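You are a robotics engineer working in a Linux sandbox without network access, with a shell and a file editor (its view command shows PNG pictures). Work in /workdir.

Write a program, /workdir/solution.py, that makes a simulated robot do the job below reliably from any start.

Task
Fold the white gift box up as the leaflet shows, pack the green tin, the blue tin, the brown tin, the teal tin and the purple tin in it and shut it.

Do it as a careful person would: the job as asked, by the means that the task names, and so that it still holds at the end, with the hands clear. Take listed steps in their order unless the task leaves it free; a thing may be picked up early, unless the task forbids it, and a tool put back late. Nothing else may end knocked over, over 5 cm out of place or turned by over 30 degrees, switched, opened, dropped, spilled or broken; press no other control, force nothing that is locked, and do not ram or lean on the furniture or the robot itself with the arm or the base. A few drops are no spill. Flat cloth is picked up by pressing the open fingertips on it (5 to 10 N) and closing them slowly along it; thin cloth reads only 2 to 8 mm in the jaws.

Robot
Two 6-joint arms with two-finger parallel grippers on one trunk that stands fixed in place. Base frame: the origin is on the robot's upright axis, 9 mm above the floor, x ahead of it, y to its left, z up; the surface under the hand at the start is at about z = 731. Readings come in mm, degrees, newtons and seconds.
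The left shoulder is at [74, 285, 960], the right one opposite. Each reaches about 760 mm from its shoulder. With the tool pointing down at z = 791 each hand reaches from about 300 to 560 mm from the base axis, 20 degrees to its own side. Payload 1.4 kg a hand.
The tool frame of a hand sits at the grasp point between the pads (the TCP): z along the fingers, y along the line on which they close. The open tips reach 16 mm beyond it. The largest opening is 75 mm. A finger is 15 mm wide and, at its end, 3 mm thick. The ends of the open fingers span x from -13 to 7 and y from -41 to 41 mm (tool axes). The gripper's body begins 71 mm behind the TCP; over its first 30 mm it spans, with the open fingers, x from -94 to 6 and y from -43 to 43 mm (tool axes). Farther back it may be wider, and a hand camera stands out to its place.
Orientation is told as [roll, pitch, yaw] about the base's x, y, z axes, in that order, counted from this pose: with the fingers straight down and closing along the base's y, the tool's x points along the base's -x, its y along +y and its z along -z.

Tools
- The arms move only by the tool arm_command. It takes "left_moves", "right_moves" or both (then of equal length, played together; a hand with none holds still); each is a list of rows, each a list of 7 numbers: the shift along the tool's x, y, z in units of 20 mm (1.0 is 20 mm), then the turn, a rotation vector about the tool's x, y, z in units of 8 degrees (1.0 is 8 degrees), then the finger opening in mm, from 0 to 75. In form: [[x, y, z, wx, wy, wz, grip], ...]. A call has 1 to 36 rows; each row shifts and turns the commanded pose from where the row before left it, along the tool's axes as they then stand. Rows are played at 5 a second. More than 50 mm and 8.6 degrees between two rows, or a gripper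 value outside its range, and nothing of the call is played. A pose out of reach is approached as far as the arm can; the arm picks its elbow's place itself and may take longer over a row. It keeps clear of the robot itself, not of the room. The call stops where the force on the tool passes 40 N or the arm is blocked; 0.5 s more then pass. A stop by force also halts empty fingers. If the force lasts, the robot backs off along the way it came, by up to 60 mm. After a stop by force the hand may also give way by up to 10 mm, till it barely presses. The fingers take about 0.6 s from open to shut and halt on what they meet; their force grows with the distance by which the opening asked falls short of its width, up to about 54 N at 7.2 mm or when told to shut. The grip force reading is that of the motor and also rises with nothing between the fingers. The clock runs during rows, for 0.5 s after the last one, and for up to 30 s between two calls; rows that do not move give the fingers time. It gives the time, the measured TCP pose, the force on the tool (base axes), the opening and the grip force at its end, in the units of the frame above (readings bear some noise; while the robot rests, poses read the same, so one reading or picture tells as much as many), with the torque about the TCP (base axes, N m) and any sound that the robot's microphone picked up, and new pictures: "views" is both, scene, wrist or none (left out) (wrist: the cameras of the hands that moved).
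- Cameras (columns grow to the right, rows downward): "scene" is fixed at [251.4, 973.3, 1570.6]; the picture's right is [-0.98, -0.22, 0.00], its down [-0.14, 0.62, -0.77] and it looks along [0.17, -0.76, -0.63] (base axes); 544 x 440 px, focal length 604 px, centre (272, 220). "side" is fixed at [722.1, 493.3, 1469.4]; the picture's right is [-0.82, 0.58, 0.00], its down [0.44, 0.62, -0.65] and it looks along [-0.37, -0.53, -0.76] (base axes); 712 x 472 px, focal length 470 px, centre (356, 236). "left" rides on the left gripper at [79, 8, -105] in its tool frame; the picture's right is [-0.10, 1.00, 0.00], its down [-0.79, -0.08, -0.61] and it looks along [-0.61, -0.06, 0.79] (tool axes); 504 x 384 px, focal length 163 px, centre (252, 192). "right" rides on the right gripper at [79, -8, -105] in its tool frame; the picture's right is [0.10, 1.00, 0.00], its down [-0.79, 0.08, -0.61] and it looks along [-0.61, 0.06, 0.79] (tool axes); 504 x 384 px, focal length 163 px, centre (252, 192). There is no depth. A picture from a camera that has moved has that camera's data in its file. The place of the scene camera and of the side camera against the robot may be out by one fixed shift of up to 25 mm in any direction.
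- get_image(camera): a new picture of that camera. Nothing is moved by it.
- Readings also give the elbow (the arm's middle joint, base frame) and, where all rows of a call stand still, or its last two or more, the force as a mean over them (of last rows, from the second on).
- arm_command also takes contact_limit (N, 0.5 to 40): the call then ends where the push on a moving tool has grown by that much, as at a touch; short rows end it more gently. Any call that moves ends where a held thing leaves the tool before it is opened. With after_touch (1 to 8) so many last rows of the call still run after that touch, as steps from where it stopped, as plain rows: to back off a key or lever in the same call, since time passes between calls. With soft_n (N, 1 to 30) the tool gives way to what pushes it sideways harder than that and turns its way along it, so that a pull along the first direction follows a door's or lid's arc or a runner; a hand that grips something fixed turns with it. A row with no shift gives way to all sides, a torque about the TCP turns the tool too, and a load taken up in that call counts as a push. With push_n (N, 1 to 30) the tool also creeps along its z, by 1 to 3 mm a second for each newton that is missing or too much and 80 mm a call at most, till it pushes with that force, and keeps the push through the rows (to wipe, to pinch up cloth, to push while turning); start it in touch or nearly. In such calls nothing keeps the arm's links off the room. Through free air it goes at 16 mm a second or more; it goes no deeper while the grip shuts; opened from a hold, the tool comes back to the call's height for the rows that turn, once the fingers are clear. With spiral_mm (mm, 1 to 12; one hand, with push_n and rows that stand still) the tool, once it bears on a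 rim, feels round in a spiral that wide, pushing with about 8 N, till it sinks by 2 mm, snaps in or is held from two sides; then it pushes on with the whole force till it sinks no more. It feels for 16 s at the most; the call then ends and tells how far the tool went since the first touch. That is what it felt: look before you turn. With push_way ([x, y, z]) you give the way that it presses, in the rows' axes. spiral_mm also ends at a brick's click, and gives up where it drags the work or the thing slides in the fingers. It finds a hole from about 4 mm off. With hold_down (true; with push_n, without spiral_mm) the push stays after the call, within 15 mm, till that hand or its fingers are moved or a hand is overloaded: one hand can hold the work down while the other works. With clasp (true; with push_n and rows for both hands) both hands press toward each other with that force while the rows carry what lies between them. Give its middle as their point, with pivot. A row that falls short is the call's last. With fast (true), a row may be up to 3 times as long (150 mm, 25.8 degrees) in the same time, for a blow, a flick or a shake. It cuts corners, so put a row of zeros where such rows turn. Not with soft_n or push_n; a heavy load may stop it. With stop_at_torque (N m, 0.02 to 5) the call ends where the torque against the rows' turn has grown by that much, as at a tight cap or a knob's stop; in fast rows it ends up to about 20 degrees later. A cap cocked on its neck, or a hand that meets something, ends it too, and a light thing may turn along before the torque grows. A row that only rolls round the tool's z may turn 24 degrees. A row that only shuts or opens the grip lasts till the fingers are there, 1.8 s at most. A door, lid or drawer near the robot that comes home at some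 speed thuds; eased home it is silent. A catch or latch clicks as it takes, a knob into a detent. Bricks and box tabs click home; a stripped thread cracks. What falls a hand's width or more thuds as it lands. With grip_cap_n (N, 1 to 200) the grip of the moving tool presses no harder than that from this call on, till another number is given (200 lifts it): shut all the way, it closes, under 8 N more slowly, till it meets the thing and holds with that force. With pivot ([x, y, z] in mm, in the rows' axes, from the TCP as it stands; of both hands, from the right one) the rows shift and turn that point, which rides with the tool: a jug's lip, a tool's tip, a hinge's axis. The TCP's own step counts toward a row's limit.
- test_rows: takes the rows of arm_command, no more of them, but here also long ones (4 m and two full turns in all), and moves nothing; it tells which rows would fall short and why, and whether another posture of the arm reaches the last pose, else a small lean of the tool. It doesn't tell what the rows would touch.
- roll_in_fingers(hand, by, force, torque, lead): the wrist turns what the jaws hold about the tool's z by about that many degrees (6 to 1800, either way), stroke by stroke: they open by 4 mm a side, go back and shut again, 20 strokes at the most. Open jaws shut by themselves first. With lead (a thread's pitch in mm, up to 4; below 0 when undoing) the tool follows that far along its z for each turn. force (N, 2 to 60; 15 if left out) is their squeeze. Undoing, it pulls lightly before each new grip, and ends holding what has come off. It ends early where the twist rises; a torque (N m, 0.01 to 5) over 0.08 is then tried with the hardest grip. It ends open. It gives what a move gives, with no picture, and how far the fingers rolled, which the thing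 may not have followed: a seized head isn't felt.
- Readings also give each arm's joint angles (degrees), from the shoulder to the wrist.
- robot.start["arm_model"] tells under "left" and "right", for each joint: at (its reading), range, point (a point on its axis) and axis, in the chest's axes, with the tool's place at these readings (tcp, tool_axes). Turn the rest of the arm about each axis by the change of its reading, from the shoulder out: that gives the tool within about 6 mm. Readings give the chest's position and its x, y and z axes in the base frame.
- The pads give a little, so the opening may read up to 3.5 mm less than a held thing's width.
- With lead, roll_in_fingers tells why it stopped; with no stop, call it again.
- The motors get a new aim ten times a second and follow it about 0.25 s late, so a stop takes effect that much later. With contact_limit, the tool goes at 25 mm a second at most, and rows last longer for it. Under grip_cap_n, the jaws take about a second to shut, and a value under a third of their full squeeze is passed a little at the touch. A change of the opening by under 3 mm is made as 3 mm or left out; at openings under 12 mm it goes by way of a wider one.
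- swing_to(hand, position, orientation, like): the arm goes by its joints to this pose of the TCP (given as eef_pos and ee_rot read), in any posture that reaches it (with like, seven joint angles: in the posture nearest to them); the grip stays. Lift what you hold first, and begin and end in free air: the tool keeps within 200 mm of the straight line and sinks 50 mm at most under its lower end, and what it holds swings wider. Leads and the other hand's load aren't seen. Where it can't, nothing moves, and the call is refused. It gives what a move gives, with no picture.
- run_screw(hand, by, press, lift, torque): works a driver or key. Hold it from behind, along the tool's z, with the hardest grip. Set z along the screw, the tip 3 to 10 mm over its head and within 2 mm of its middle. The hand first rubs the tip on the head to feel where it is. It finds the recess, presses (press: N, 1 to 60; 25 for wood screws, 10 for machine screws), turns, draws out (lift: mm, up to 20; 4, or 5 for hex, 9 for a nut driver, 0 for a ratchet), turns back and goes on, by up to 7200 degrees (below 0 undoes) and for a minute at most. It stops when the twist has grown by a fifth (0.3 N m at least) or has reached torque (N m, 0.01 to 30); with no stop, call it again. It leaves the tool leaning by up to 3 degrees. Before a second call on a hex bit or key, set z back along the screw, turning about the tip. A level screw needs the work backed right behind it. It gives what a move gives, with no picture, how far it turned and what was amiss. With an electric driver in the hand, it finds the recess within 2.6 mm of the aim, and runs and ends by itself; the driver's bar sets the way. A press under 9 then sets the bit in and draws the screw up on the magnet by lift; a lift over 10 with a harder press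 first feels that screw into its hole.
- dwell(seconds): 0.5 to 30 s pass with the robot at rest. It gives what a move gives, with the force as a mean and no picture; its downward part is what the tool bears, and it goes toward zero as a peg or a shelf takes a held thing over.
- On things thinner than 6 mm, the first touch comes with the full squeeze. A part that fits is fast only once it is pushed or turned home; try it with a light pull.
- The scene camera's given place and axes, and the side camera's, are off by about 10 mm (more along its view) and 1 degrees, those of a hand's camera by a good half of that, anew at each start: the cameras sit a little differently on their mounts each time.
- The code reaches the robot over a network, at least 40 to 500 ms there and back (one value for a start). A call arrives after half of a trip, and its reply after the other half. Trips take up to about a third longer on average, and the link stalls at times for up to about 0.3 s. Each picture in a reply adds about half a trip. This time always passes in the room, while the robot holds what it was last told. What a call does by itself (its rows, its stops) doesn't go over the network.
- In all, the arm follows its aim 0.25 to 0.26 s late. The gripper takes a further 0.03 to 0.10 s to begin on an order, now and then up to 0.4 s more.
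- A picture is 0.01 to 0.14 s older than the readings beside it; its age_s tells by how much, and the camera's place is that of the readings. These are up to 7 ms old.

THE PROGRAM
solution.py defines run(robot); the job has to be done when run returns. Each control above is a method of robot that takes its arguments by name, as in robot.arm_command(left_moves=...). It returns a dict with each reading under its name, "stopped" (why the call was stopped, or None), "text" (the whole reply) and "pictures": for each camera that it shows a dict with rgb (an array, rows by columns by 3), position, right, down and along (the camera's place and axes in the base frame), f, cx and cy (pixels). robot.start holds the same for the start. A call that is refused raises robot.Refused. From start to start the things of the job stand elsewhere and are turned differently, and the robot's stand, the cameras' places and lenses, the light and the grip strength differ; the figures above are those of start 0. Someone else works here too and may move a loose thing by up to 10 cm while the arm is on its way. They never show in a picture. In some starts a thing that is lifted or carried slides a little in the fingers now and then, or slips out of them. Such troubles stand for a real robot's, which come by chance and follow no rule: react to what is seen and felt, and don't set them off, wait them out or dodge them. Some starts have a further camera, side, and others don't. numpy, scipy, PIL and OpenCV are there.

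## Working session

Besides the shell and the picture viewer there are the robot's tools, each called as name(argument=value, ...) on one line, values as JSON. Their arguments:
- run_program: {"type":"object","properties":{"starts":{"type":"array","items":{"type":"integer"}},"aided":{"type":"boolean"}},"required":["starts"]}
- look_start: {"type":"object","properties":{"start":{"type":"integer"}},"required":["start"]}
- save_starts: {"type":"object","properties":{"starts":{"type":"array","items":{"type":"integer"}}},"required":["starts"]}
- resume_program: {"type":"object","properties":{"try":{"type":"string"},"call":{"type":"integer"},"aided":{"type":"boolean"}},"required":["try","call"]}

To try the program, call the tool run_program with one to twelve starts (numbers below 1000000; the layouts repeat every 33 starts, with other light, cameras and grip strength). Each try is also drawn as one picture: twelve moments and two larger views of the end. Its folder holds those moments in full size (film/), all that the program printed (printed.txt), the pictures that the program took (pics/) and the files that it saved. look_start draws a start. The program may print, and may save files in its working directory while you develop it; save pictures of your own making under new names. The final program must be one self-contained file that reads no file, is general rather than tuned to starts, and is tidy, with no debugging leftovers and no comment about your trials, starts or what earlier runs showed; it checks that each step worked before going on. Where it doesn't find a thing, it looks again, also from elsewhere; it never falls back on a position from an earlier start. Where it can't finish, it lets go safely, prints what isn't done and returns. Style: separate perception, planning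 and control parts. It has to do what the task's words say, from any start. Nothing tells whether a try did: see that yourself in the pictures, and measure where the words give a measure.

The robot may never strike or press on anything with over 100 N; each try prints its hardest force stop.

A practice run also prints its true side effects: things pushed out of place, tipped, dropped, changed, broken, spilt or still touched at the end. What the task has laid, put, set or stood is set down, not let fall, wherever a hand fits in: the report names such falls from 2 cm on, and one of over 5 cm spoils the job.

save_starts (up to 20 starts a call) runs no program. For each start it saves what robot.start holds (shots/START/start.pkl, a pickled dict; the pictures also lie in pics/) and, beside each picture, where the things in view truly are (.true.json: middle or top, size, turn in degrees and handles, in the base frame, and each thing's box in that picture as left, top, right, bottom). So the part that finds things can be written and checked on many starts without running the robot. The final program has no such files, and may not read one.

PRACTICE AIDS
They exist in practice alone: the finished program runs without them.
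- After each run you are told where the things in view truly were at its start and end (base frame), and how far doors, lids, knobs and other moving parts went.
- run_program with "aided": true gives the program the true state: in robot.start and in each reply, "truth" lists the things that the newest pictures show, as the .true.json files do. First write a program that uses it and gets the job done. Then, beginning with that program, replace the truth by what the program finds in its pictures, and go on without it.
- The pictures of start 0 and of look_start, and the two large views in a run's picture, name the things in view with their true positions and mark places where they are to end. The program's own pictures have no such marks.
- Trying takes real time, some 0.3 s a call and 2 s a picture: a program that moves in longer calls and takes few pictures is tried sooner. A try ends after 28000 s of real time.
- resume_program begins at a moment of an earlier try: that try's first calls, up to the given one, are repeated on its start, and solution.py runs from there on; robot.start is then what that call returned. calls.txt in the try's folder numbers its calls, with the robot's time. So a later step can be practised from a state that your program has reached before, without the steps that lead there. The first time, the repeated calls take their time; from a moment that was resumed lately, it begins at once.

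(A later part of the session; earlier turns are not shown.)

run_program(starts=[0,1,2,4,14,17], aided=true)

```text
start 0: the program ran to its end; ended at 1466 s after 820 calls; force stops 0; side effects: none; picture: runs/081_start0/film.png
truly, at the start (base frame, mm): white gift box middle [331.0, 12.0, 733.0], turned -9.0 degrees; tin middle [223.0, -230.0, 744.0], turned 140.0 degrees; white gift box inside top [331.0, 14.0, 734.0], turned -9.0 degrees; tin middle [330.0, -234.0, 744.0], turned 79.0 degrees; tin middle [407.0, -241.0, 744.0], turned -115.0 degrees; tin middle [578.0, -256.0, 744.0], turned -116.0 degrees; tin middle [471.0, -162.0, 744.0], turned -157.0 degrees; white gift box left side middle [219.0, 31.0, 733.0], turned to 0.0 degrees (shut 90.0, open 0.0); white gift box left back ear middle [239.0, 147.0, 733.0], turned to 0.0 degrees (shut 90.0, open 0.0); white gift box back wall middle [350.0, 129.0, 733.0], turned to -0.0 degrees (shut 90.0, open 0.0); white gift box left front ear middle [200.0, -88.0, 733.0], turned to 0.0 degrees (shut 90.0, open 0.0); white gift box front wall middle [312.0, -104.0, 733.0], turned to -0.0 degrees (shut 90.0, open 0.0); white gift box inner wall middle [304.0, -153.0, 733.0], turned to 0.0 degrees (shut 90.0, open 0.0); white gift box wall top middle [308.0, -129.0, 733.0], turned to 0.0 degrees (shut 90.0, open 0.0); driftwood stick middle [239.0, -388.0, 740.0], turned -104.0 degrees; white gift box right side middle [443.0, -6.0, 733.0], turned to 0.0 degrees (shut 90.0, open 0.0)
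truly, at the end (base frame, mm): white gift box middle [380.0, 133.0, 733.0], turned 9.0 degrees; tin middle [223.0, -230.0, 744.0], turned 140.0 degrees; white gift box inside top [380.0, 134.0, 734.0], turned 9.0 degrees; tin middle [330.0, -234.0, 744.0], turned 79.0 degrees; tin middle [407.0, -241.0, 744.0], turned -115.0 degrees; tin middle [578.0, -256.0, 744.0], turned -116.0 degrees; tin middle [471.0, -162.0, 744.0], turned -157.0 degrees; driftwood stick middle [295.0, -414.0, 740.0], turned -103.0 degrees; driftwood stick middle [359.0, -400.0, 740.0], turned -99.0 degrees; driftwood stick middle [239.0, -388.0, 740.0], turned -104.0 degrees; white gift box left back ear middle [295.0, 219.0, 758.0], turned to 79.2 degrees (shut 90.0, open 0.0); white gift box left lid wing middle [242.0, 348.0, 734.0], turned to 1.2 degrees (shut 90.0, open 0.0); white gift box lid middle [344.0, 361.0, 733.0], turned to -1.1 degrees (shut 90.0, open 0.0); driftwood stick middle [411.0, -445.0, 740.0], turned -107.0 degrees; white gift box back wall middle [362.0, 250.0, 733.0], turned to 0.9 degrees (shut 90.0, open 0.0); white gift box right back ear middle [438.0, 240.0, 760.0], turned to 81.1 degrees (shut 90.0, open 0.0)
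truly, parts that move: white gift box left side turns from 90 (shut) to 0 (open) degrees: 0 at the start, -0.1 to 136.6 on the way, 81.6 at the end; white gift box left back ear turns from 90 (shut) to 0 (open) degrees: 0 at the start, -1.1 to 134.3 on the way, 79.2 at the end; white gift box back wall turns from 90 (shut) to 0 (open) degrees: -0 at the start, -0.1 to 15.1 on the way, 0.9 at the end; white gift box left front ear turns from 90 (shut) to 0 (open) degrees: 0 at the start, -4.6 to 163.9 on the way, 95.7 at the end; white gift box front wall turns from 90 (shut) to 0 (open) degrees: -0 at the start, -0.1 to 108.7 on the way, 28.5 at the end; white gift box inner wall turns from 90 (shut) to 0 (open) degrees: 0 at the start, -1.9 to 12.1 on the way, 1.5 at the end; white gift box wall top turns from 90 (shut) to 0 (open) degrees: 0 at the start, -0.5 to 143.9 on the way, 86.1 at the end; white gift box right side turns from 90 (shut) to 0 (open) degrees: 0 at the start, 0 to 138.3 on the way, 74.3 at the end
                                                                                                                                                                                                                                                                                                                                                                                                                                                                                                                                                                                                                                                                                                                                                                                                                                                                                                                                                                                                                                                                                                                                                                                                                                                                                                                                                                                                                   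                                                                                                                                                                                                                                                                                                                                                                                                                                                                                                                                                                                                                                                                                                                                                                                                                                                                                                                                                                                                                                                                                                                                                                               .

start 1: the program ran to its end; ended at 1350 s after 675 calls; force stops 0; side effects: none; picture: runs/081_start1/film.png
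truly, at the start (base frame, mm): white gift box middle [359.0, 98.0, 733.0], turned -25.0 degrees; tin middle [361.0, -276.0, 744.0], turned -158.0 degrees; white gift box inside top [360.0, 100.0, 734.0], turned -25.0 degrees; tin middle [504.0, -196.0, 744.0], turned -7.0 degrees; tin middle [434.0, -183.0, 744.0], turned 6.0 degrees; tin middle [253.0, -122.0, 744.0], turned -104.0 degrees; tin middle [656.0, -226.0, 744.0], turned -135.0 degrees; white gift box front wall middle [309.0, -8.0, 733.0], turned to -0.0 degrees (shut 90.0, open 0.0); white gift box left front ear middle [206.0, 38.0, 733.0], turned to -0.0 degrees (shut 90.0, open 0.0); white gift box wall top middle [298.0, -31.0, 733.0], turned to 0.0 degrees (shut 90.0, open 0.0); white gift box inner wall middle [287.0, -53.0, 733.0], turned to 0.0 degrees (shut 90.0, open 0.0); white gift box left side middle [257.0, 147.0, 733.0], turned to 0.0 degrees (shut 90.0, open 0.0); white gift box right front ear middle [410.0, -59.0, 733.0], turned to 0.0 degrees (shut 90.0, open 0.0); white gift box right side middle [462.0, 50.0, 733.0], turned to 0.0 degrees (shut 90.0, open 0.0); white gift box back wall middle [410.0, 205.0, 733.0], turned to 0.0 degrees (shut 90.0, open 0.0); white gift box left back ear middle [308.0, 253.0, 733.0], turned to 0.0 degrees (shut 90.0, open 0.0)
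truly, at the end (base frame, mm): white gift box middle [389.0, 77.0, 733.0], turned 2.0 degrees; tin middle [361.0, -276.0, 744.0], turned -158.0 degrees; white gift box inside top [389.0, 79.0, 734.0], turned 2.0 degrees; tin middle [504.0, -196.0, 744.0], turned -7.0 degrees; tin middle [434.0, -183.0, 744.0], turned 6.0 degrees; tin middle [253.0, -122.0, 744.0], turned -104.0 degrees; tin middle [656.0, -226.0, 744.0], turned -135.0 degrees; white gift box lid flap middle [379.0, 417.0, 733.0], turned to 0.1 degrees (shut 90.0, open 0.0); driftwood stick middle [271.0, -465.0, 740.0], turned -96.0 degrees; driftwood stick middle [391.0, -461.0, 740.0], turned -91.0 degrees; driftwood stick middle [330.0, -483.0, 740.0], turned -95.0 degrees; new spool middle [396.0, 525.0, 751.0], turned 177.0 degrees; white gift box lid middle [382.0, 308.0, 733.0], turned to -0.8 degrees (shut 90.0, open 0.0); drag knob middle [296.0, 530.0, 741.0], turned -93.0 degrees; white gift box left lid wing middle [278.0, 308.0, 733.0], turned to 1.2 degrees (shut 90.0, open 0.0); driftwood stick middle [449.0, -499.0, 740.0], turned -99.0 degrees
truly, parts that move: white gift box front wall turns from 90 (shut) to 0 (open) degrees: -0 at the start, -0.1 to 99.7 on the way, 57.9 at the end; white gift box left front ear turns from 90 (shut) to 0 (open) degrees: -0 at the start, -1 to 144.3 on the way, 86 at the end; white gift box wall top turns from 90 (shut) to 0 (open) degrees: 0 at the start, -0.4 to 86.4 on the way, 29.9 at the end; white gift box inner wall turns from 90 (shut) to 0 (open) degrees: 0 at the start, -0.2 to 120.6 on the way, 73.7 at the end; white gift box left side turns from 90 (shut) to 0 (open) degrees: 0 at the start, 0 to 137 on the way, 81.8 at the end;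 white gift box right front ear turns from 90 (shut) to 0 (open) degrees: 0 at the start, -5.3 to 137 on the way, 84.9 at the end; white gift box right side turns from 90 (shut) to 0 (open) degrees: 0 at the start, 0 to 136.9 on the way, 75.5 at the end; white gift box back wall turns from 90 (shut) to 0 (open) degrees: 0 at the start, 0 to 16.2 on the way, 0.6 at the end
                                                                                                                                                                                                                                                                                                                                                                                                                                                                                                                                                                                                                                                                                                                                                                                                                                                                                                                                                                                                                                                                                                                                                                                                                                                                                                                                                                                                                                                                                                                                                                                                                                                                                                                                                                                                                                                                                                                                                                                                                                                                                                         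                                                                                                                                                                                                                                                                                                                                                                                                                                                                                         .

start 2: the program ran to its end; ended at 1240 s after 727 calls; force stops 2, the hardest at 42 N; side effects: none; picture: runs/081_start2/film.png
truly, at the start (base frame, mm): white gift box middle [355.0, 39.0, 744.0], turned -1.0 degrees; tin middle [436.0, -219.0, 756.0], turned 89.0 degrees; white gift box inside top [355.0, 41.0, 746.0], turned -1.0 degrees; tin middle [262.0, -205.0, 756.0], turned -22.0 degrees; tin middle [545.0, -143.0, 756.0], turned -175.0 degrees; tin middle [643.0, -70.0, 756.0], turned 123.0 degrees; tin middle [559.0, -45.0, 756.0], turned 105.0 degrees; white gift box inner wall middle [353.0, -128.0, 744.0], turned to 0.0 degrees (shut 90.0, open 0.0); white gift box wall top middle [353.0, -104.0, 744.0], turned to 0.0 degrees (shut 90.0, open 0.0); white gift box front wall middle [353.0, -79.0, 744.0], turned to -0.0 degrees (shut 90.0, open 0.0); white gift box left side middle [242.0, 41.0, 744.0], turned to 0.0 degrees (shut 90.0, open 0.0); white gift box left front ear middle [240.0, -79.0, 744.0], turned to -0.0 degrees (shut 90.0, open 0.0); white gift box left back ear middle [244.0, 159.0, 744.0], turned to 0.0 degrees (shut 90.0, open 0.0); driftwood stick middle [407.0, -373.0, 751.0], turned -88.0 degrees; driftwood stick middle [287.0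, -383.0, 751.0], turned -93.0 degrees; white gift box right front ear middle [466.0, -83.0, 744.0], turned to -0.0 degrees (shut 90.0, open 0.0)
truly, at the end (base frame, mm): white gift box middle [362.0, 18.0, 744.0], turned 8.0 degrees; tin middle [485.0, -283.0, 756.0], turned 89.0 degrees; white gift box inside top [362.0, 20.0, 746.0], turned 8.0 degrees; tin middle [262.0, -205.0, 756.0], turned -22.0 degrees; tin middle [545.0, -143.0, 756.0], turned -175.0 degrees; tin middle [643.0, -70.0, 756.0], turned 123.0 degrees; tin middle [559.0, -45.0, 756.0], turned 105.0 degrees; driftwood stick middle [347.0, -398.0, 751.0], turned -92.0 degrees; driftwood stick middle [287.0, -383.0, 751.0], turned -93.0 degrees; white gift box lid flap middle [312.0, 355.0, 744.0], turned to 0.2 degrees (shut 90.0, open 0.0); driftwood stick middle [407.0, -373.0, 751.0], turned -88.0 degrees; driftwood stick middle [467.0, -409.0, 751.0], turned -96.0 degrees; white gift box lid middle [328.0, 247.0, 745.0], turned to -1.4 degrees (shut 90.0, open 0.0); white gift box right lid wing middle [430.0, 265.0, 745.0], turned to 1.2 degrees (shut 90.0, open 0.0); new spool middle [366.0, 612.0, 763.0], turned 180.0 degrees; driftwood stick middle [527.0, -389.0, 751.0], turned -89.0 degrees
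truly, parts that move: white gift box inner wall turns from 90 (shut) to 0 (open) degrees: 0 at the start, -0.1 to 109.5 on the way, 61.7 at the end; white gift box wall top turns from 90 (shut) to 0 (open) degrees: 0 at the start, -0.3 to 75.8 on the way, 45.6 at the end; white gift box front wall turns from 90 (shut) to 0 (open) degrees: -0 at the start, -0.2 to 98.4 on the way, 53.9 at the end; white gift box left side turns from 90 (shut) to 0 (open) degrees: 0 at the start, 0 to 136.8 on the way, 81.7 at the end; white gift box left front ear turns from 90 (shut) to 0 (open) degrees: -0 at the start, -5 to 140.6 on the way, 83 at the end; white gift box left back ear turns from 90 (shut) to 0 (open) degrees: 0 at the start, -0.9 to 136.8 on the way, 80.5 at the end; white gift box right front ear turns from 90 (shut) to 0 (open) degrees: -0 at the start, -5.1 to 137.9 on the way, 83.9 at the end; white gift box lid turns from 90 (shut) to 0 (open) degrees: 0 at the start, -1.9 to 0 on the way, -1.4 at the end
                                                                                                                                                                                                                                                                                                                                                                                                                                                                                                                                                                                                                                                                                                                                                                                                                                                                                                                                                                                                                                                                                                                                                                                                                                                                                                                                                                                                                         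                                                                                                                                                                                                                                                                                                                                                                                                                                                                                                                                                                                                                                                                                                                                                                                                                                                                                                                                                                                                                                                                                                                                                                         .

start 4: the program ran to its end; ended at 1520 s after 887 calls; force stops 3, the hardest at 41 N; side effects: none; picture: runs/081_start4/film.png
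truly, at the start (base frame, mm): white gift box middle [376.0, 1.0, 750.0], turned 25.0 degrees; tin middle [236.0, -230.0, 762.0], turned -25.0 degrees; white gift box inside top [375.0, 3.0, 752.0], turned 25.0 degrees; tin middle [363.0, -233.0, 762.0], turned 151.0 degrees; tin middle [501.0, -232.0, 762.0], turned -25.0 degrees; tin middle [664.0, -98.0, 762.0], turned -91.0 degrees; tin middle [592.0, -115.0, 762.0], turned -100.0 degrees; white gift box left back ear middle [223.0, 59.0, 750.0], turned to 0.0 degrees (shut 90.0, open 0.0); white gift box left side middle [273.0, -47.0, 750.0], turned to 0.0 degrees (shut 90.0, open 0.0); white gift box left front ear middle [325.0, -156.0, 750.0], turned to 0.0 degrees (shut 90.0, open 0.0); white gift box back wall middle [325.0, 108.0, 750.0], turned to -0.0 degrees (shut 90.0, open 0.0); driftwood stick middle [307.0, -381.0, 757.0], turned -96.0 degrees; white gift box left lid wing middle [182.0, 169.0, 750.0], turned to 0.0 degrees (shut 90.0, open 0.0); driftwood stick middle [366.0, -399.0, 757.0], turned -95.0 degrees; white gift box inner wall middle [447.0, -150.0, 750.0], turned to 0.0 degrees (shut 90.0, open 0.0); driftwood stick middle [427.0, -377.0, 757.0], turned -91.0 degrees
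truly, at the end (base frame, mm): white gift box middle [400.0, 75.0, 750.0], turned 1.0 degrees; tin middle [236.0, -230.0, 762.0], turned -25.0 degrees; white gift box inside top [400.0, 76.0, 752.0], turned 1.0 degrees; tin middle [363.0, -233.0, 762.0], turned 151.0 degrees; tin middle [501.0, -232.0, 762.0], turned -25.0 degrees; tin middle [664.0, -98.0, 762.0], turned -91.0 degrees; tin middle [592.0, -115.0, 762.0], turned -100.0 degrees; driftwood stick middle [307.0, -381.0, 757.0], turned -96.0 degrees; driftwood stick middle [366.0, -399.0, 757.0], turned -95.0 degrees; driftwood stick middle [427.0, -377.0, 757.0], turned -91.0 degrees; white gift box lid flap middle [394.0, 415.0, 750.0], turned to 0.1 degrees (shut 90.0, open 0.0); white gift box left lid wing middle [292.0, 307.0, 751.0], turned to 1.2 degrees (shut 90.0, open 0.0); white gift box lid middle [396.0, 306.0, 750.0], turned to 0.0 degrees (shut 90.0, open 0.0); driftwood stick middle [485.0, -415.0, 757.0], turned -99.0 degrees; stone tree base middle [422.0, -582.0, 878.0], turned -93.0 degrees; new spool middle [430.0, 609.0, 769.0], turned 177.0 degrees
truly, parts that move: white gift box left back ear turns from 90 (shut) to 0 (open) degrees: 0 at the start, -11.3 to 134.1 on the way, 78.8 at the end; white gift box left side turns from 90 (shut) to 0 (open) degrees: 0 at the start, 0 to 139.7 on the way, 77.9 at the end; white gift box left front ear turns from 90 (shut) to 0 (open) degrees: 0 at the start, -11.3 to 133.8 on the way, 78.8 at the end; white gift box back wall turns from 90 (shut) to 0 (open) degrees: -0 at the start, -0 to 13.3 on the way, -0 at the end; white gift box left lid wing turns from 90 (shut) to 0 (open) degrees: 0 at the start, 0 to 1.4 on the way, 1.2 at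 the end; white gift box inner wall turns from 90 (shut) to 0 (open) degrees: 0 at the start, -1 to 80 on the way, 38 at the end; white gift box lid turns from 90 (shut) to 0 (open) degrees: 0 at the start, 0 to 0 on the way, 0 at the end; white gift box lid flap turns from 90 (shut) to 0 (open) degrees: 0 at the start, 0 to 0.1 on the way, 0.1 at the end
                                                                                                                                                                                                                                                                                                                                                                                                                                                                                                                                                                                                                                                                                                                                                                                                                                                                                                                                                                                                                                                                                                                                                                                                                                                                                                                                                                                                                                                                                                                                                                                                                                                                                                                                                                                                                                                                                                                                                                                                                                                                                                                          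                                                                                                                                                                                                                                                                                                                                                                                                                                                                        .

start 14: the program ran to its end; ended at 1070 s after 591 calls; force stops 0; side effects: none; picture: runs/081_start14/film.png
truly, at the start (base frame, mm): white gift box middle [323.0, 41.0, 736.0], turned 13.0 degrees; tin middle [549.0, -232.0, 748.0], turned 150.0 degrees; white gift box inside top [323.0, 43.0, 738.0], turned 13.0 degrees; tin middle [298.0, -249.0, 748.0], turned -148.0 degrees; tin middle [445.0, -188.0, 748.0], turned 1.0 degrees; tin middle [611.0, -139.0, 748.0], turned 53.0 degrees; tin middle [472.0, -290.0, 748.0], turned 2.0 degrees; white gift box left side middle [213.0, 16.0, 736.0], turned to 0.0 degrees (shut 90.0, open 0.0); white gift box front wall middle [349.0, -74.0, 736.0], turned to -0.0 degrees (shut 90.0, open 0.0); white gift box left front ear middle [240.0, -101.0, 736.0], turned to 0.0 degrees (shut 90.0, open 0.0); white gift box wall top middle [355.0, -98.0, 736.0], turned to 0.0 degrees (shut 90.0, open 0.0); driftwood stick middle [301.0, -421.0, 743.0], turned -91.0 degrees; white gift box inner wall middle [360.0, -122.0, 736.0], turned to 0.0 degrees (shut 90.0, open 0.0); white gift box left back ear middle [187.0, 131.0, 736.0], turned to 0.0 degrees (shut 90.0, open 0.0); white gift box back wall middle [297.0, 157.0, 736.0], turned to -0.0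 degrees (shut 90.0, open 0.0); driftwood stick middle [361.0, -434.0, 743.0], turned -90.0 degrees
truly, at the end (base frame, mm): white gift box middle [369.0, 58.0, 736.0], turned 9.0 degrees; tin middle [549.0, -232.0, 748.0], turned 150.0 degrees; white gift box inside top [369.0, 60.0, 738.0], turned 9.0 degrees; tin middle [298.0, -249.0, 748.0], turned -148.0 degrees; tin middle [445.0, -188.0, 748.0], turned 1.0 degrees; tin middle [611.0, -139.0, 748.0], turned 53.0 degrees; tin middle [472.0, -290.0, 748.0], turned 2.0 degrees; driftwood stick middle [301.0, -421.0, 743.0], turned -91.0 degrees; driftwood stick middle [361.0, -434.0, 743.0], turned -90.0 degrees; white gift box lid middle [334.0, 287.0, 737.0], turned to -0.6 degrees (shut 90.0, open 0.0); white gift box lid flap middle [317.0, 394.0, 736.0], turned to 0.0 degrees (shut 90.0, open 0.0); driftwood stick middle [420.0, -407.0, 743.0], turned -86.0 degrees; white gift box right lid wing middle [436.0, 306.0, 737.0], turned to 1.2 degrees (shut 90.0, open 0.0); white gift box left lid wing middle [231.0, 274.0, 737.0], turned to 1.3 degrees (shut 90.0, open 0.0); driftwood stick middle [482.0, -440.0, 743.0], turned -94.0 degrees; white gift box right back ear middle [426.0, 165.0, 763.0], turned to 80.9 degrees (shut 90.0, open 0.0)
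truly, parts that move: white gift box left side turns from 90 (shut) to 0 (open) degrees: 0 at the start, 0 to 136.7 on the way, 81.7 at the end; white gift box front wall turns from 90 (shut) to 0 (open) degrees: -0 at the start, -0 to 97.8 on the way, 56.6 at the end; white gift box left front ear turns from 90 (shut) to 0 (open) degrees: 0 at the start, -4.8 to 136.9 on the way, 82.1 at the end; white gift box wall top turns from 90 (shut) to 0 (open) degrees: 0 at the start, -1.4 to 74 on the way, 40.1 at the end; white gift box inner wall turns from 90 (shut) to 0 (open) degrees: 0 at the start, -1 to 108.9 on the way, 64.1 at the end; white gift box left back ear turns from 90 (shut) to 0 (open) degrees: 0 at the start, -1.4 to 134.4 on the way, 79.2 at the end; white gift box back wall turns from 90 (shut) to 0 (open) degrees: -0 at the start, -0 to 16.5 on the way, 0.5 at the end; white gift box lid turns from 90 (shut) to 0 (open) degrees: 0 at the start, -1.8 to 0 on the way, -0.6 at the end
                                                                                                                                                                                                                                                                                                                                                                                                                                                                                                                                                                                                                                                                                                                                                                                                                                                                                                                                                                                                                                                                                                                                                                                                                                                                                                                                                                                                                                      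                                                                                                                                                                                                                                                                                                                                                                                                                                                                                                                                                                                                                                                                                                                                                                                                                                                                                                                                                                                                                                                                                                                                                            .

start 17: the program ran to its end; ended at 795 s after 360 calls; force stops 0; side effects: none; picture: runs/081_start17/film.png
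truly, at the start (base frame, mm): white gift box middle [397.0, 7.0, 749.0], turned 1.0 degrees; tin middle [282.0, -220.0, 761.0], turned 53.0 degrees; white gift box inside top [397.0, 8.0, 751.0], turned 1.0 degrees; tin middle [643.0, -173.0, 761.0], turned 69.0 degrees; tin middle [533.0, -191.0, 761.0], turned 82.0 degrees; tin middle [219.0, -108.0, 761.0], turned -7.0 degrees; tin middle [543.0, -335.0, 761.0], turned 13.0 degrees; white gift box left side middle [284.0, 4.0, 749.0], turned to 0.0 degrees (shut 90.0, open 0.0); white gift box left back ear middle [281.0, 121.0, 749.0], turned to 0.0 degrees (shut 90.0, open 0.0); white gift box left front ear middle [287.0, -116.0, 749.0], turned to 0.0 degrees (shut 90.0, open 0.0); white gift box back wall middle [394.0, 125.0, 749.0], turned to -0.0 degrees (shut 90.0, open 0.0); white gift box front wall middle [400.0, -112.0, 749.0], turned to -0.0 degrees (shut 90.0, open 0.0); white gift box wall top middle [401.0, -136.0, 749.0], turned to 0.0 degrees (shut 90.0, open 0.0); white gift box left lid wing middle [288.0, 238.0, 749.0], turned to 0.0 degrees (shut 90.0, open 0.0); white gift box inner wall middle [401.0, -161.0, 749.0], turned to 0.0 degrees (shut 90.0, open 0.0); driftwood stick middle [258.0, -418.0, 756.0], turned -101.0 degrees
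truly, at the end (base frame, mm): white gift box middle [401.0, 7.0, 749.0], turned 2.0 degrees; tin middle [282.0, -220.0, 761.0], turned 53.0 degrees; white gift box inside top [401.0, 8.0, 751.0], turned 2.0 degrees; tin middle [643.0, -173.0, 761.0], turned 69.0 degrees; tin middle [581.0, -236.0, 761.0], turned 85.0 degrees; tin middle [219.0, -108.0, 761.0], turned -7.0 degrees; tin middle [543.0, -335.0, 761.0], turned 13.0 degrees; driftwood stick middle [315.0, -442.0, 756.0], turned -100.0 degrees; driftwood stick middle [258.0, -418.0, 756.0], turned -101.0 degrees; driftwood stick middle [379.0, -426.0, 756.0], turned -96.0 degrees; white gift box left side middle [303.0, 4.0, 770.0], turned to 72.7 degrees (shut 90.0, open 0.0); white gift box left back ear middle [323.0, 102.0, 777.0], turned to 80.5 degrees (shut 90.0, open 0.0); driftwood stick middle [433.0, -469.0, 756.0], turned -104.0 degrees; white gift box left front ear middle [331.0, -91.0, 778.0], turned to 84.2 degrees (shut 90.0, open 0.0); driftwood stick middle [495.0, -458.0, 756.0], turned -97.0 degrees; white gift box inner wall middle [404.0, -120.0, 812.0], turned to 1.5 degrees (shut 90.0, open 0.0)
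truly, parts that move: white gift box left side turns from 90 (shut) to 0 (open) degrees: 0 at the start, 0 to 137 on the way, 72.7 at the end; white gift box left back ear turns from 90 (shut) to 0 (open) degrees: 0 at the start, -5.4 to 136.3 on the way, 80.5 at the end; white gift box left front ear turns from 90 (shut) to 0 (open) degrees: 0 at the start, -5.5 to 142.1 on the way, 84.2 at the end; white gift box back wall turns from 90 (shut) to 0 (open) degrees: -0 at the start, -0 to 16.1 on the way, 0.9 at the end; white gift box front wall turns from 90 (shut) to 0 (open) degrees: -0 at the start, -0 to 96 on the way, 55.2 at the end; white gift box wall top turns from 90 (shut) to 0 (open) degrees: 0 at the start, -0.2 to 43.1 on the way, 23.1 at the end; white gift box left lid wing turns from 90 (shut) to 0 (open) degrees: 0 at the start, 0 to 4 on the way, 1.4 at the end; white gift box inner wall turns from 90 (shut) to 0 (open) degrees: 0 at the start, -0.1 to 12.9 on the way, 1.5 at the end
                                                                                                                                                                                                                                                                                                                                                                                                                                                                                                                                                                                                                                                                                                                                                                                                                                                                                                                                                                                                                                                                                                                                                                                                                                                                                                                                                                                                                                  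                                                                                                                                                                                                                                                                                                                                                                                                                                                                                                                                                                                                                                                                                                                                                                                                                                                                                                                                                                                                                                                                                                                                                                .
```

```bash
cd /workdir && for s in 0 1 2; do echo "== $s"; grep -v '^ *\.$' runs/081_start$s/printed.txt | cut -c1-170 | grep -v '!!' | head -90; done
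```

```text
== 0
  survey #20 box[339 14 727 -9] err[8 2 -4 0]
  tins br[418 -239]e11 gr[234 -230]e11 bl[342 -232]e12 te[593 -255]e15 pu[483 -162]e12
0 loosening side+ #20
  goal [379 64 7] []
    r[0 -165](90,-0,0) #26  1.4 0.8
  moved #38 box[364 45 729 1] err[8 2 -2 1]
    l[110 30](-90,34,0) #41  -0.3
    r[-149 -30](81,15,-6) trunk=1 #48  0.5
  check #68 box[363 46 730 1] err[7 3 -1 1] side+=1/0 side-=1/-0
  goal [383 146 9] []
    r[0 -165](-60,-0,0) #74  -0.2 -0.2
    r[0 -165](-60,-0,0) #92  0.4 -0.4
  moved #104 box[384 137 729 9] err[5 5 -2 1]
    l[110 30](90,-0,0) #107  0.3
    r[-149 0](90,30,-6) #114  0.7
  check #140 box[382 137 729 10] err[3 5 -2 1] side+=10/12 side-=0/1
1 raising side+ #140
    r[-78 30](60,34,0) #143  -0.9
    l[149 60](90,-0,6) #150  -0.2
  check #174 box[383 137 729 10] err[4 5 -2 1] side+=83/82
2 loosening side- #174
    r[-110 30](60,20,0) #177  0.4
    l[92 0](-90,15,-6) #184 
  check #206 box[384 137 730 10] err[4 5 -1 2] side+=75/74 side-=13/16
3 raising side+ #206
4 raising side- #206
    l[48 0](-120,34,0) #209  -1.6
    r[-148 -60](90,42,-6) #216  -1.9
  check #242 box[383 137 729 10] err[2 5 -2 2] side-=81/81
5 folding front ear+ #242
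    r[-40 -160](20,34,0) #245  -1.3
    l[110 -132](-60,15,0) #252 
  check #268 box[383 137 729 10] err[2 5 -2 2] front ear+=84/83
6 folding front ear- #268
    l[0 115](60,-0,0) #271  0.4
    r[-108 -132](-59,-7,13) #278 
  check #294 box[383 137 729 10] err[2 5 -2 2] front ear-=79/81
7 folding back ear+ #294
    r[0 -160](-60,-0,0) #297  -0.3
    l[111 132](90,-0,15) #306 
  check #324 box[383 137 729 10] err[2 5 -2 2] back ear+=82/81
8 folding back ear- #324
    r[0 -160](-60,-0,0) #327  -0.1
    l[-109 132](60,-15,0) #334 
  check #350 box[383 137 729 10] err[2 5 -2 2] back ear-=80/79
9 loosening the front wall #350
    l[0 45](40,-0,0) #353  -0.5
    r[0 -201](-0,15,6) #360  -0.4
  check #386 box[383 138 729 10] err[3 5 -2 2] front=-0/0
    l[0 45](40,-0,0) #389  -0.3
    r[0 -201](-0,-0,6) #396  0.5
  check #422 box[382 137 729 10] err[2 4 -2 2] front=0/1
    l[0 60](-20,-0,0) #425  -0.2
    r[0 -201](-0,42,6) #432  -1.0
  check #458 box[383 138 729 10] err[3 5 -2 2] front=21/20
10 raising the front wall #458
    l[0 45](-0,-0,0) #461  -0.2
    r[-50 -202](-0,-0,25) #468  0.5
  check #494 box[382 138 729 10] err[2 5 -2 2] side+=74/67 side-=80/69 front=54/58 rim=-3/17 inner=31/2
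11 rolling the front wall over #494
    l[0 60](40,-0,0) #497  -0.6
    r[-50 -150](-0,10,0) #504 
  check #531 box[379 137 729 9] err[-1 4 -2 -0] side+=94/62 side-=82/66 front ear+=87/99 front ear-=91/97 front=67/62 rim=50/86 inner=33/2
    l[0 45](40,-0,0) #534  -0.1
    r[50 -92](-0,20,0) #541 
  check #568 box[382 138 730 10] err[2 4 -1 1] side+=76/73 side-=76/77 front ear+=87/69 front ear-=98/96 front=33/28 rim=51/86 inner=36/1
    l[0 45](-0,-0,0) #571  0.0
    r[-50 -143](-0,-0,25) #578  0.2
  check #604 box[382 137 729 10] err[2 3 -2 1] front ear+=69/89 front=32/28 rim=50/86 inner=36/2
    l[0 60](40,-0,0) #607  -0.1
    r[50 -143](0,10,25) #614  0.4
  check #640 box[382 138 730 10] err[2 5 -1 1] front=32/28 rim=50/86 inner=36/2
    l[0 45](-0,-0,0) #643  0.3
    r[-50 -143](-0,20,25) #650  -0.2
  check #676 box[382 137 730 10] err[2 4 -1 1] front=32/28 rim=50/86 inner=36/2
    l[0 60](40,-0,0) #679  -0.6
    r[50 -143](-0,32,25) #686  -1.0
  check #712 box[382 137 730 10] err[2 4 -1 1] front=32/28 rim=50/86 inner=36/2
    l[0 45](-0,-0,0) #715  0.4
    r[-50 -143](-0,32,25) #722  -0.5
  check #748 box[381 137 730 10] err[1 4 -1 1] front=30/28 rim=51/86 inner=36/2
    l[0 60](40,-0,0) #751  -0.3
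    r[50 -145](0,10,25) #758  -0.2
  check #784 box[382 137 730 10] err[2 4 -1 1] front=29/28 rim=51/86 inner=37/2
    l[0 45](-0,-0,0) #787  0.0
    r[-50 -146](-0,-0,25) #794  0.6
  check #820 box[382 136 730 10] err[2 3 -1 1] front=32/28 rim=50/86 inner=36/2
Not done from raising the front wall on: the fold doesn't hold
END 1532s cpu 180s calls 820 views 184 every row is in reach
== 1
  survey #20 box[353 102 728 -25] err[-6 4 -3 0]
  tins br[429 -179]e6 gr[359 -274]e3 pu[651 -223]e6 bl[500 -190]e7 te[250 -119]e4
0 loosening side+ #20
    r[110 0](60,20,0) #23  0.4
    l[-149 30](90,-0,-6) #30  -0.0
  check #54 box[353 104 730 -25] err[-7 6 -1 0] side+=10/12 side-=-0/1
1 raising side+ #54
    l[-78 30](90,-0,0) #57  -0.7
    r[149 -30](90,42,6) #64  -2.1
  check #84 box[351 105 730 -25] err[-8 6 -1 1] side+=82/82
2 loosening side- #84
    l[-110 60](90,-0,0) #87  -0.2
    r[92 30](90,30,6) #94 
  check #118 box[350 103 730 -25] err[-8 5 -1 1] side+=78/75 side-=10/15
3 raising side+ #118
4 raising side- #118
    r[48 0](120,34,-0) #121  -2.5
    l[-149 60](90,-0,-6) #128  0.2
  check #152 box[352 104 730 -25] err[-8 7 -1 1] side-=79/82
5 folding front ear+ #152
    l[0 115](60,-0,0) #155  -0.9
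    r[110 -132](-44,-11,-11) #162 
  check #178 box[353 105 730 -25] err[-7 8 -1 1] side+=77/68 front ear+=78/81
6 folding front ear- #178
  goal [393 80 7] []
    r[0 -118](15,-0,0) #184  -0.2 -0.4
    r[0 -165](-15,-0,0) #202  -0.7 -0.8
  moved #214 box[383 83 730 2] err[-7 7 -1 1] side+=76/68
    l[0 115](-0,-0,0) #217  -0.8
    r[-109 -132](-60,-0,0) #224 
  check #240 box[383 83 730 2] err[-7 7 -1 1] side+=76/68 front ear-=82/82
7 folding back ear+ #240
    r[0 -160](-60,-0,0) #243  -0.4
    l[110 132](75,-0,0) #250 
  check #266 box[381 82 730 2] err[-9 6 -1 1] back ear+=81/83
8 folding back ear- #266
    r[0 -115](20,-0,0) #269  -0.0
    l[-109 132](74,-11,-14) #276 
  check #292 box[380 82 730 2] err[-10 6 -1 1] back ear-=81/83
9 loosening the front wall #292
    l[0 60](40,-0,0) #295  -0.2
    r[0 -201](-0,15,6) #302  -0.6
  check #326 box[380 82 730 2] err[-10 6 -1 1] front=0/0
    l[0 60](40,-0,0) #329  -0.1
    r[0 -201](-0,30,6) #336  -0.7
  check #362 box[380 83 730 2] err[-10 6 -1 1] front=0/0
    l[0 60](40,-0,0) #365  -0.1
    r[0 -201](-0,-0,6) #372  0.2
  check #392 box[380 84 730 2] err[-10 7 -1 1] front=15/14
10 raising the front wall #392
    l[0 60](40,-0,0) #395  -0.1
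    r[-50 -205](0,10,25) #402  0.2
  check #428 box[379 85 729 2] err[-10 8 -2 1] front=51/55 rim=-1/23 inner=34/2
11 rolling the front wall over #428
    l[0 60](40,-0,0) #431  -0.4
    r[-50 -149](-0,-0,0) #438 
  check #459 box[379 85 730 2] err[-10 8 -1 1] side+=76/76 side-=78/76 front ear+=91/86 front ear-=89/86 front=62/58 rim=2/39 inner=37/1
    l[0 60](40,-0,0) #462  -0.2
    r[50 -124](-0,20,0) #469 
  check #496 box[379 86 729 2] err[-10 8 -2 1] side+=78/76 side-=82/82 front ear+=89/86 front ear-=92/86 front=61/58 rim=23/50 inner=34/7
    l[0 60](40,-0,0) #499  -0.3
    r[-50 -115](-0,-0,0) #506 
  check #533 box[379 86 729 3] err[-10 9 -2 2] side+=77/76 side-=83/82 front ear+=95/85 front ear-=94/86 front=61/58 rim=49/30 inner=35/74
    l[0 60](40,-0,0) #536  -0.1
    r[50 -100](-0,32,0) #543 
  check #570 box[379 85 729 3] err[-10 8 -2 2] side+=78/76 side-=82/82 front ear+=95/86 front ear-=94/86 front=61/58 rim=49/30 inner=35/74
    l[0 60](40,-0,0) #573  -0.4
    r[50 -100](-0,-0,0) #580 
  check #607 box[379 85 729 3] err[-10 8 -2 2] side+=78/76 side-=82/82 front ear+=94/86 front ear-=94/86 front=61/58 rim=48/30 inner=34/74
    l[0 60](40,-0,0) #610  -0.2
    r[-50 -100](-0,10,0) #617 
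  check #638 box[379 85 729 3] err[-10 8 -2 1] side+=77/76 side-=82/82 front ear+=95/85 front ear-=94/86 front=61/58 rim=49/30 inner=35/74
    l[0 60](40,-0,0) #641  -0.7
    r[50 -101](-0,32,0) #648 
  check #675 box[379 85 729 3] err[-10 8 -2 1] side+=78/76 side-=82/82 front ear+=95/85 front ear-=93/86 front=61/58 rim=49/30 inner=35/74
Not done from rolling the front wall over on: the fold doesn't hold
END 1413s cpu 140s calls 675 views 157 every row is in reach
== 2
  survey #20 box[360 37 737 -1] err[5 -2 -6 0]
  tins br[549 -144]e4 gr[444 -222]e9 bl[267 -206]e6 pu[561 -45]e2 te[657 -78]e16
0 loosening side+ #20
  goal [380 37 7] []
    r[0 -165](90,-0,0) #26  1.7 0.6
  moved #38 box[369 36 739 3] err[4 -2 -4 0]
    r[110 -30](90,34,0) #41  -1.4
    l[-149 30](-90,15,6) #48  1.3
  check #68 box[367 38 740 3] err[1 -0 -3 0] side+=11/12 side-=-1/1
1 raising side+ #68
    l[-78 60](60,-0,0) #71  0.4
    r[149 -30](90,42,6) #78  -2.2
  check #104 box[360 33 740 -1] err[2 -1 -3 -1] side+=31/28
    l[-78 -30](-60,20,0) #107  0.3
    r[144 -60](-81,-0,-6) #114 
  check #136 box[359 33 740 -0] err[2 -1 -3 -0] side+=82/82
2 loosening side- #136
    r[-110 0](90,-0,0) #139  2.2
    l[92 -30](-90,30,-6) #146 
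  check #166 box[360 32 741 -1] err[2 -1 -2 -0] side+=78/75 side-=11/15
3 raising side+ #166
4 raising side- #166
  goal [380 -18 15] ['green']
    r[81 -247](90,-0,0) #169 [133 -310 -3]
     green  [134 -311 -3] e3
    r[0 -165](90,-0,0) #198  0.2 -1.3
  moved #210 box[373 -8 741 11] err[1 -1 -2 0]
    l[62 0](-40,20,0) #213  -0.9
    r[-148 -60](90,42,-6) #220  -1.8
  check #240 box[373 -7 740 11] err[-0 -1 -3 -0] side-=81/82
5 folding front ear+ #240
    l[0 160](40,-0,0) #243  0.1
    r[110 -132](-75,15,0) #250 
  check #266 box[372 -7 740 11] err[-1 -1 -3 -0] front ear+=81/81
6 folding front ear- #266
    l[0 115](-0,-0,0) #269  -0.6
    r[-108 -132](-74,4,14) #276 
  check #292 box[373 -7 740 11] err[-0 -1 -3 -0] front ear-=84/83
7 folding back ear+ #292
    r[0 -160](-40,-0,0) #295  -0.6
    l[110 132](45,15,0) #302 
  check #318 box[372 -8 740 11] err[-1 -2 -3 0] back ear+=81/83
8 folding back ear- #318
    r[0 -115](20,-0,0) #321  -0.7
    l[-108 132](45,-15,0) #328 
  check #344 box[372 -8 740 11] err[-1 -2 -3 0] back ear-=81/81
9 loosening the front wall #344
    l[0 60](40,-0,0) #347  -0.2
    r[0 -201](-0,15,6) #354  -0.8
  check #374 box[371 -7 740 11] err[-2 -1 -3 0] front=-0/0
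    l[0 60](40,-0,0) #377  -0.0
    r[0 -201](-0,-0,6) #384  -0.6
  check #410 box[371 -7 740 11] err[-1 -1 -3 0] front=-0/0
    l[0 60](40,-0,0) #413  -0.1
    r[0 -201](-0,30,6) #420  -1.4
  check #440 box[371 -7 740 11] err[-1 -1 -3 0] front=18/18
10 raising the front wall #440
    l[0 45](-0,-0,0) #443  -0.2
    r[-50 -204](0,10,25) #450  -0.3
  check #476 box[371 -6 740 11] err[-1 -1 -3 0] side-=80/73 front=53/55 rim=-1/24 inner=33/2
11 rolling the front wall over #476
    l[0 60](40,-0,0) #479  -0.8
    r[-50 -146](-0,-0,0) #486 
rolling the front wall over: stopped in row 25 (right hand): the force on the tool passed its limit at 42 N (the readings are from after the stop); the commanded pose is 
  check #505 box[362 15 740 9] err[-2 -1 -3 0] side+=75/75 side-=80/76 front ear+=82/81 front ear-=84/83 front=56/57 rim=2/33 inner=37/1
    l[0 60](40,-0,0) #508  -0.5
    r[50 -136](-0,20,0) #515 
rolling the front wall over: stopped in row 25 (right hand): the force on the tool passed its limit at 42 N (the readings are from after the stop); the commanded pose is 
  check #540 box[363 19 740 10] err[-1 -2 -3 -0] side+=75/75 side-=80/82 front ear+=82/81 front ear-=84/83 front=60/57 rim=2/38 inner=37/1
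    l[0 60](40,-0,0) #543  -0.3
    r[50 -128](-0,-0,0) #550 
  check #577 box[363 21 739 10] err[-1 1 -4 -0] side+=78/75 side-=82/82 front ear+=87/81 front ear-=92/83 front=54/57 rim=-2/44 inner=68/15
    l[0 60](40,-0,0) #580  -0.2
    r[-50 -123](-0,-0,0) #587 
  check #616 box[362 21 740 10] err[-2 0 -3 -0] side+=84/79 side-=84/82 front ear+=99/82 front ear-=93/90 front=41/57 rim=50/70 inner=70/61
    l[0 60](40,-0,0) #619  -0.6
    r[50 -98](-0,32,0) #626 
  check #653 box[360 17 739 9] err[-2 -2 -4 1] side+=82/79 side-=81/82 front ear+=96/82 front ear-=93/83 front=48/57 rim=48/45 inner=66/61
    l[0 60](40,-0,0) #656  -0.4
    r[-50 -107](-0,10,0) #663 
  check #690 box[361 17 740 9] err[-1 -1 -3 1] side+=82/79 side-=82/82 front ear+=95/82 front ear-=90/83 front=49/57 rim=48/45 inner=66/61
    l[0 60](40,-0,0) #693  -0.2
    r[50 -107](-0,-0,0) #700 
  check #727 box[360 17 740 9] err[-2 -1 -3 1] side+=81/78 side-=82/82 front ear+=96/84 front ear-=95/83 front=45/54 rim=48/46 inner=67/62
Not done from rolling the front wall over on: the fold doesn't hold
END 1362s cpu 184s calls 727 views 164 every row is in reach
```

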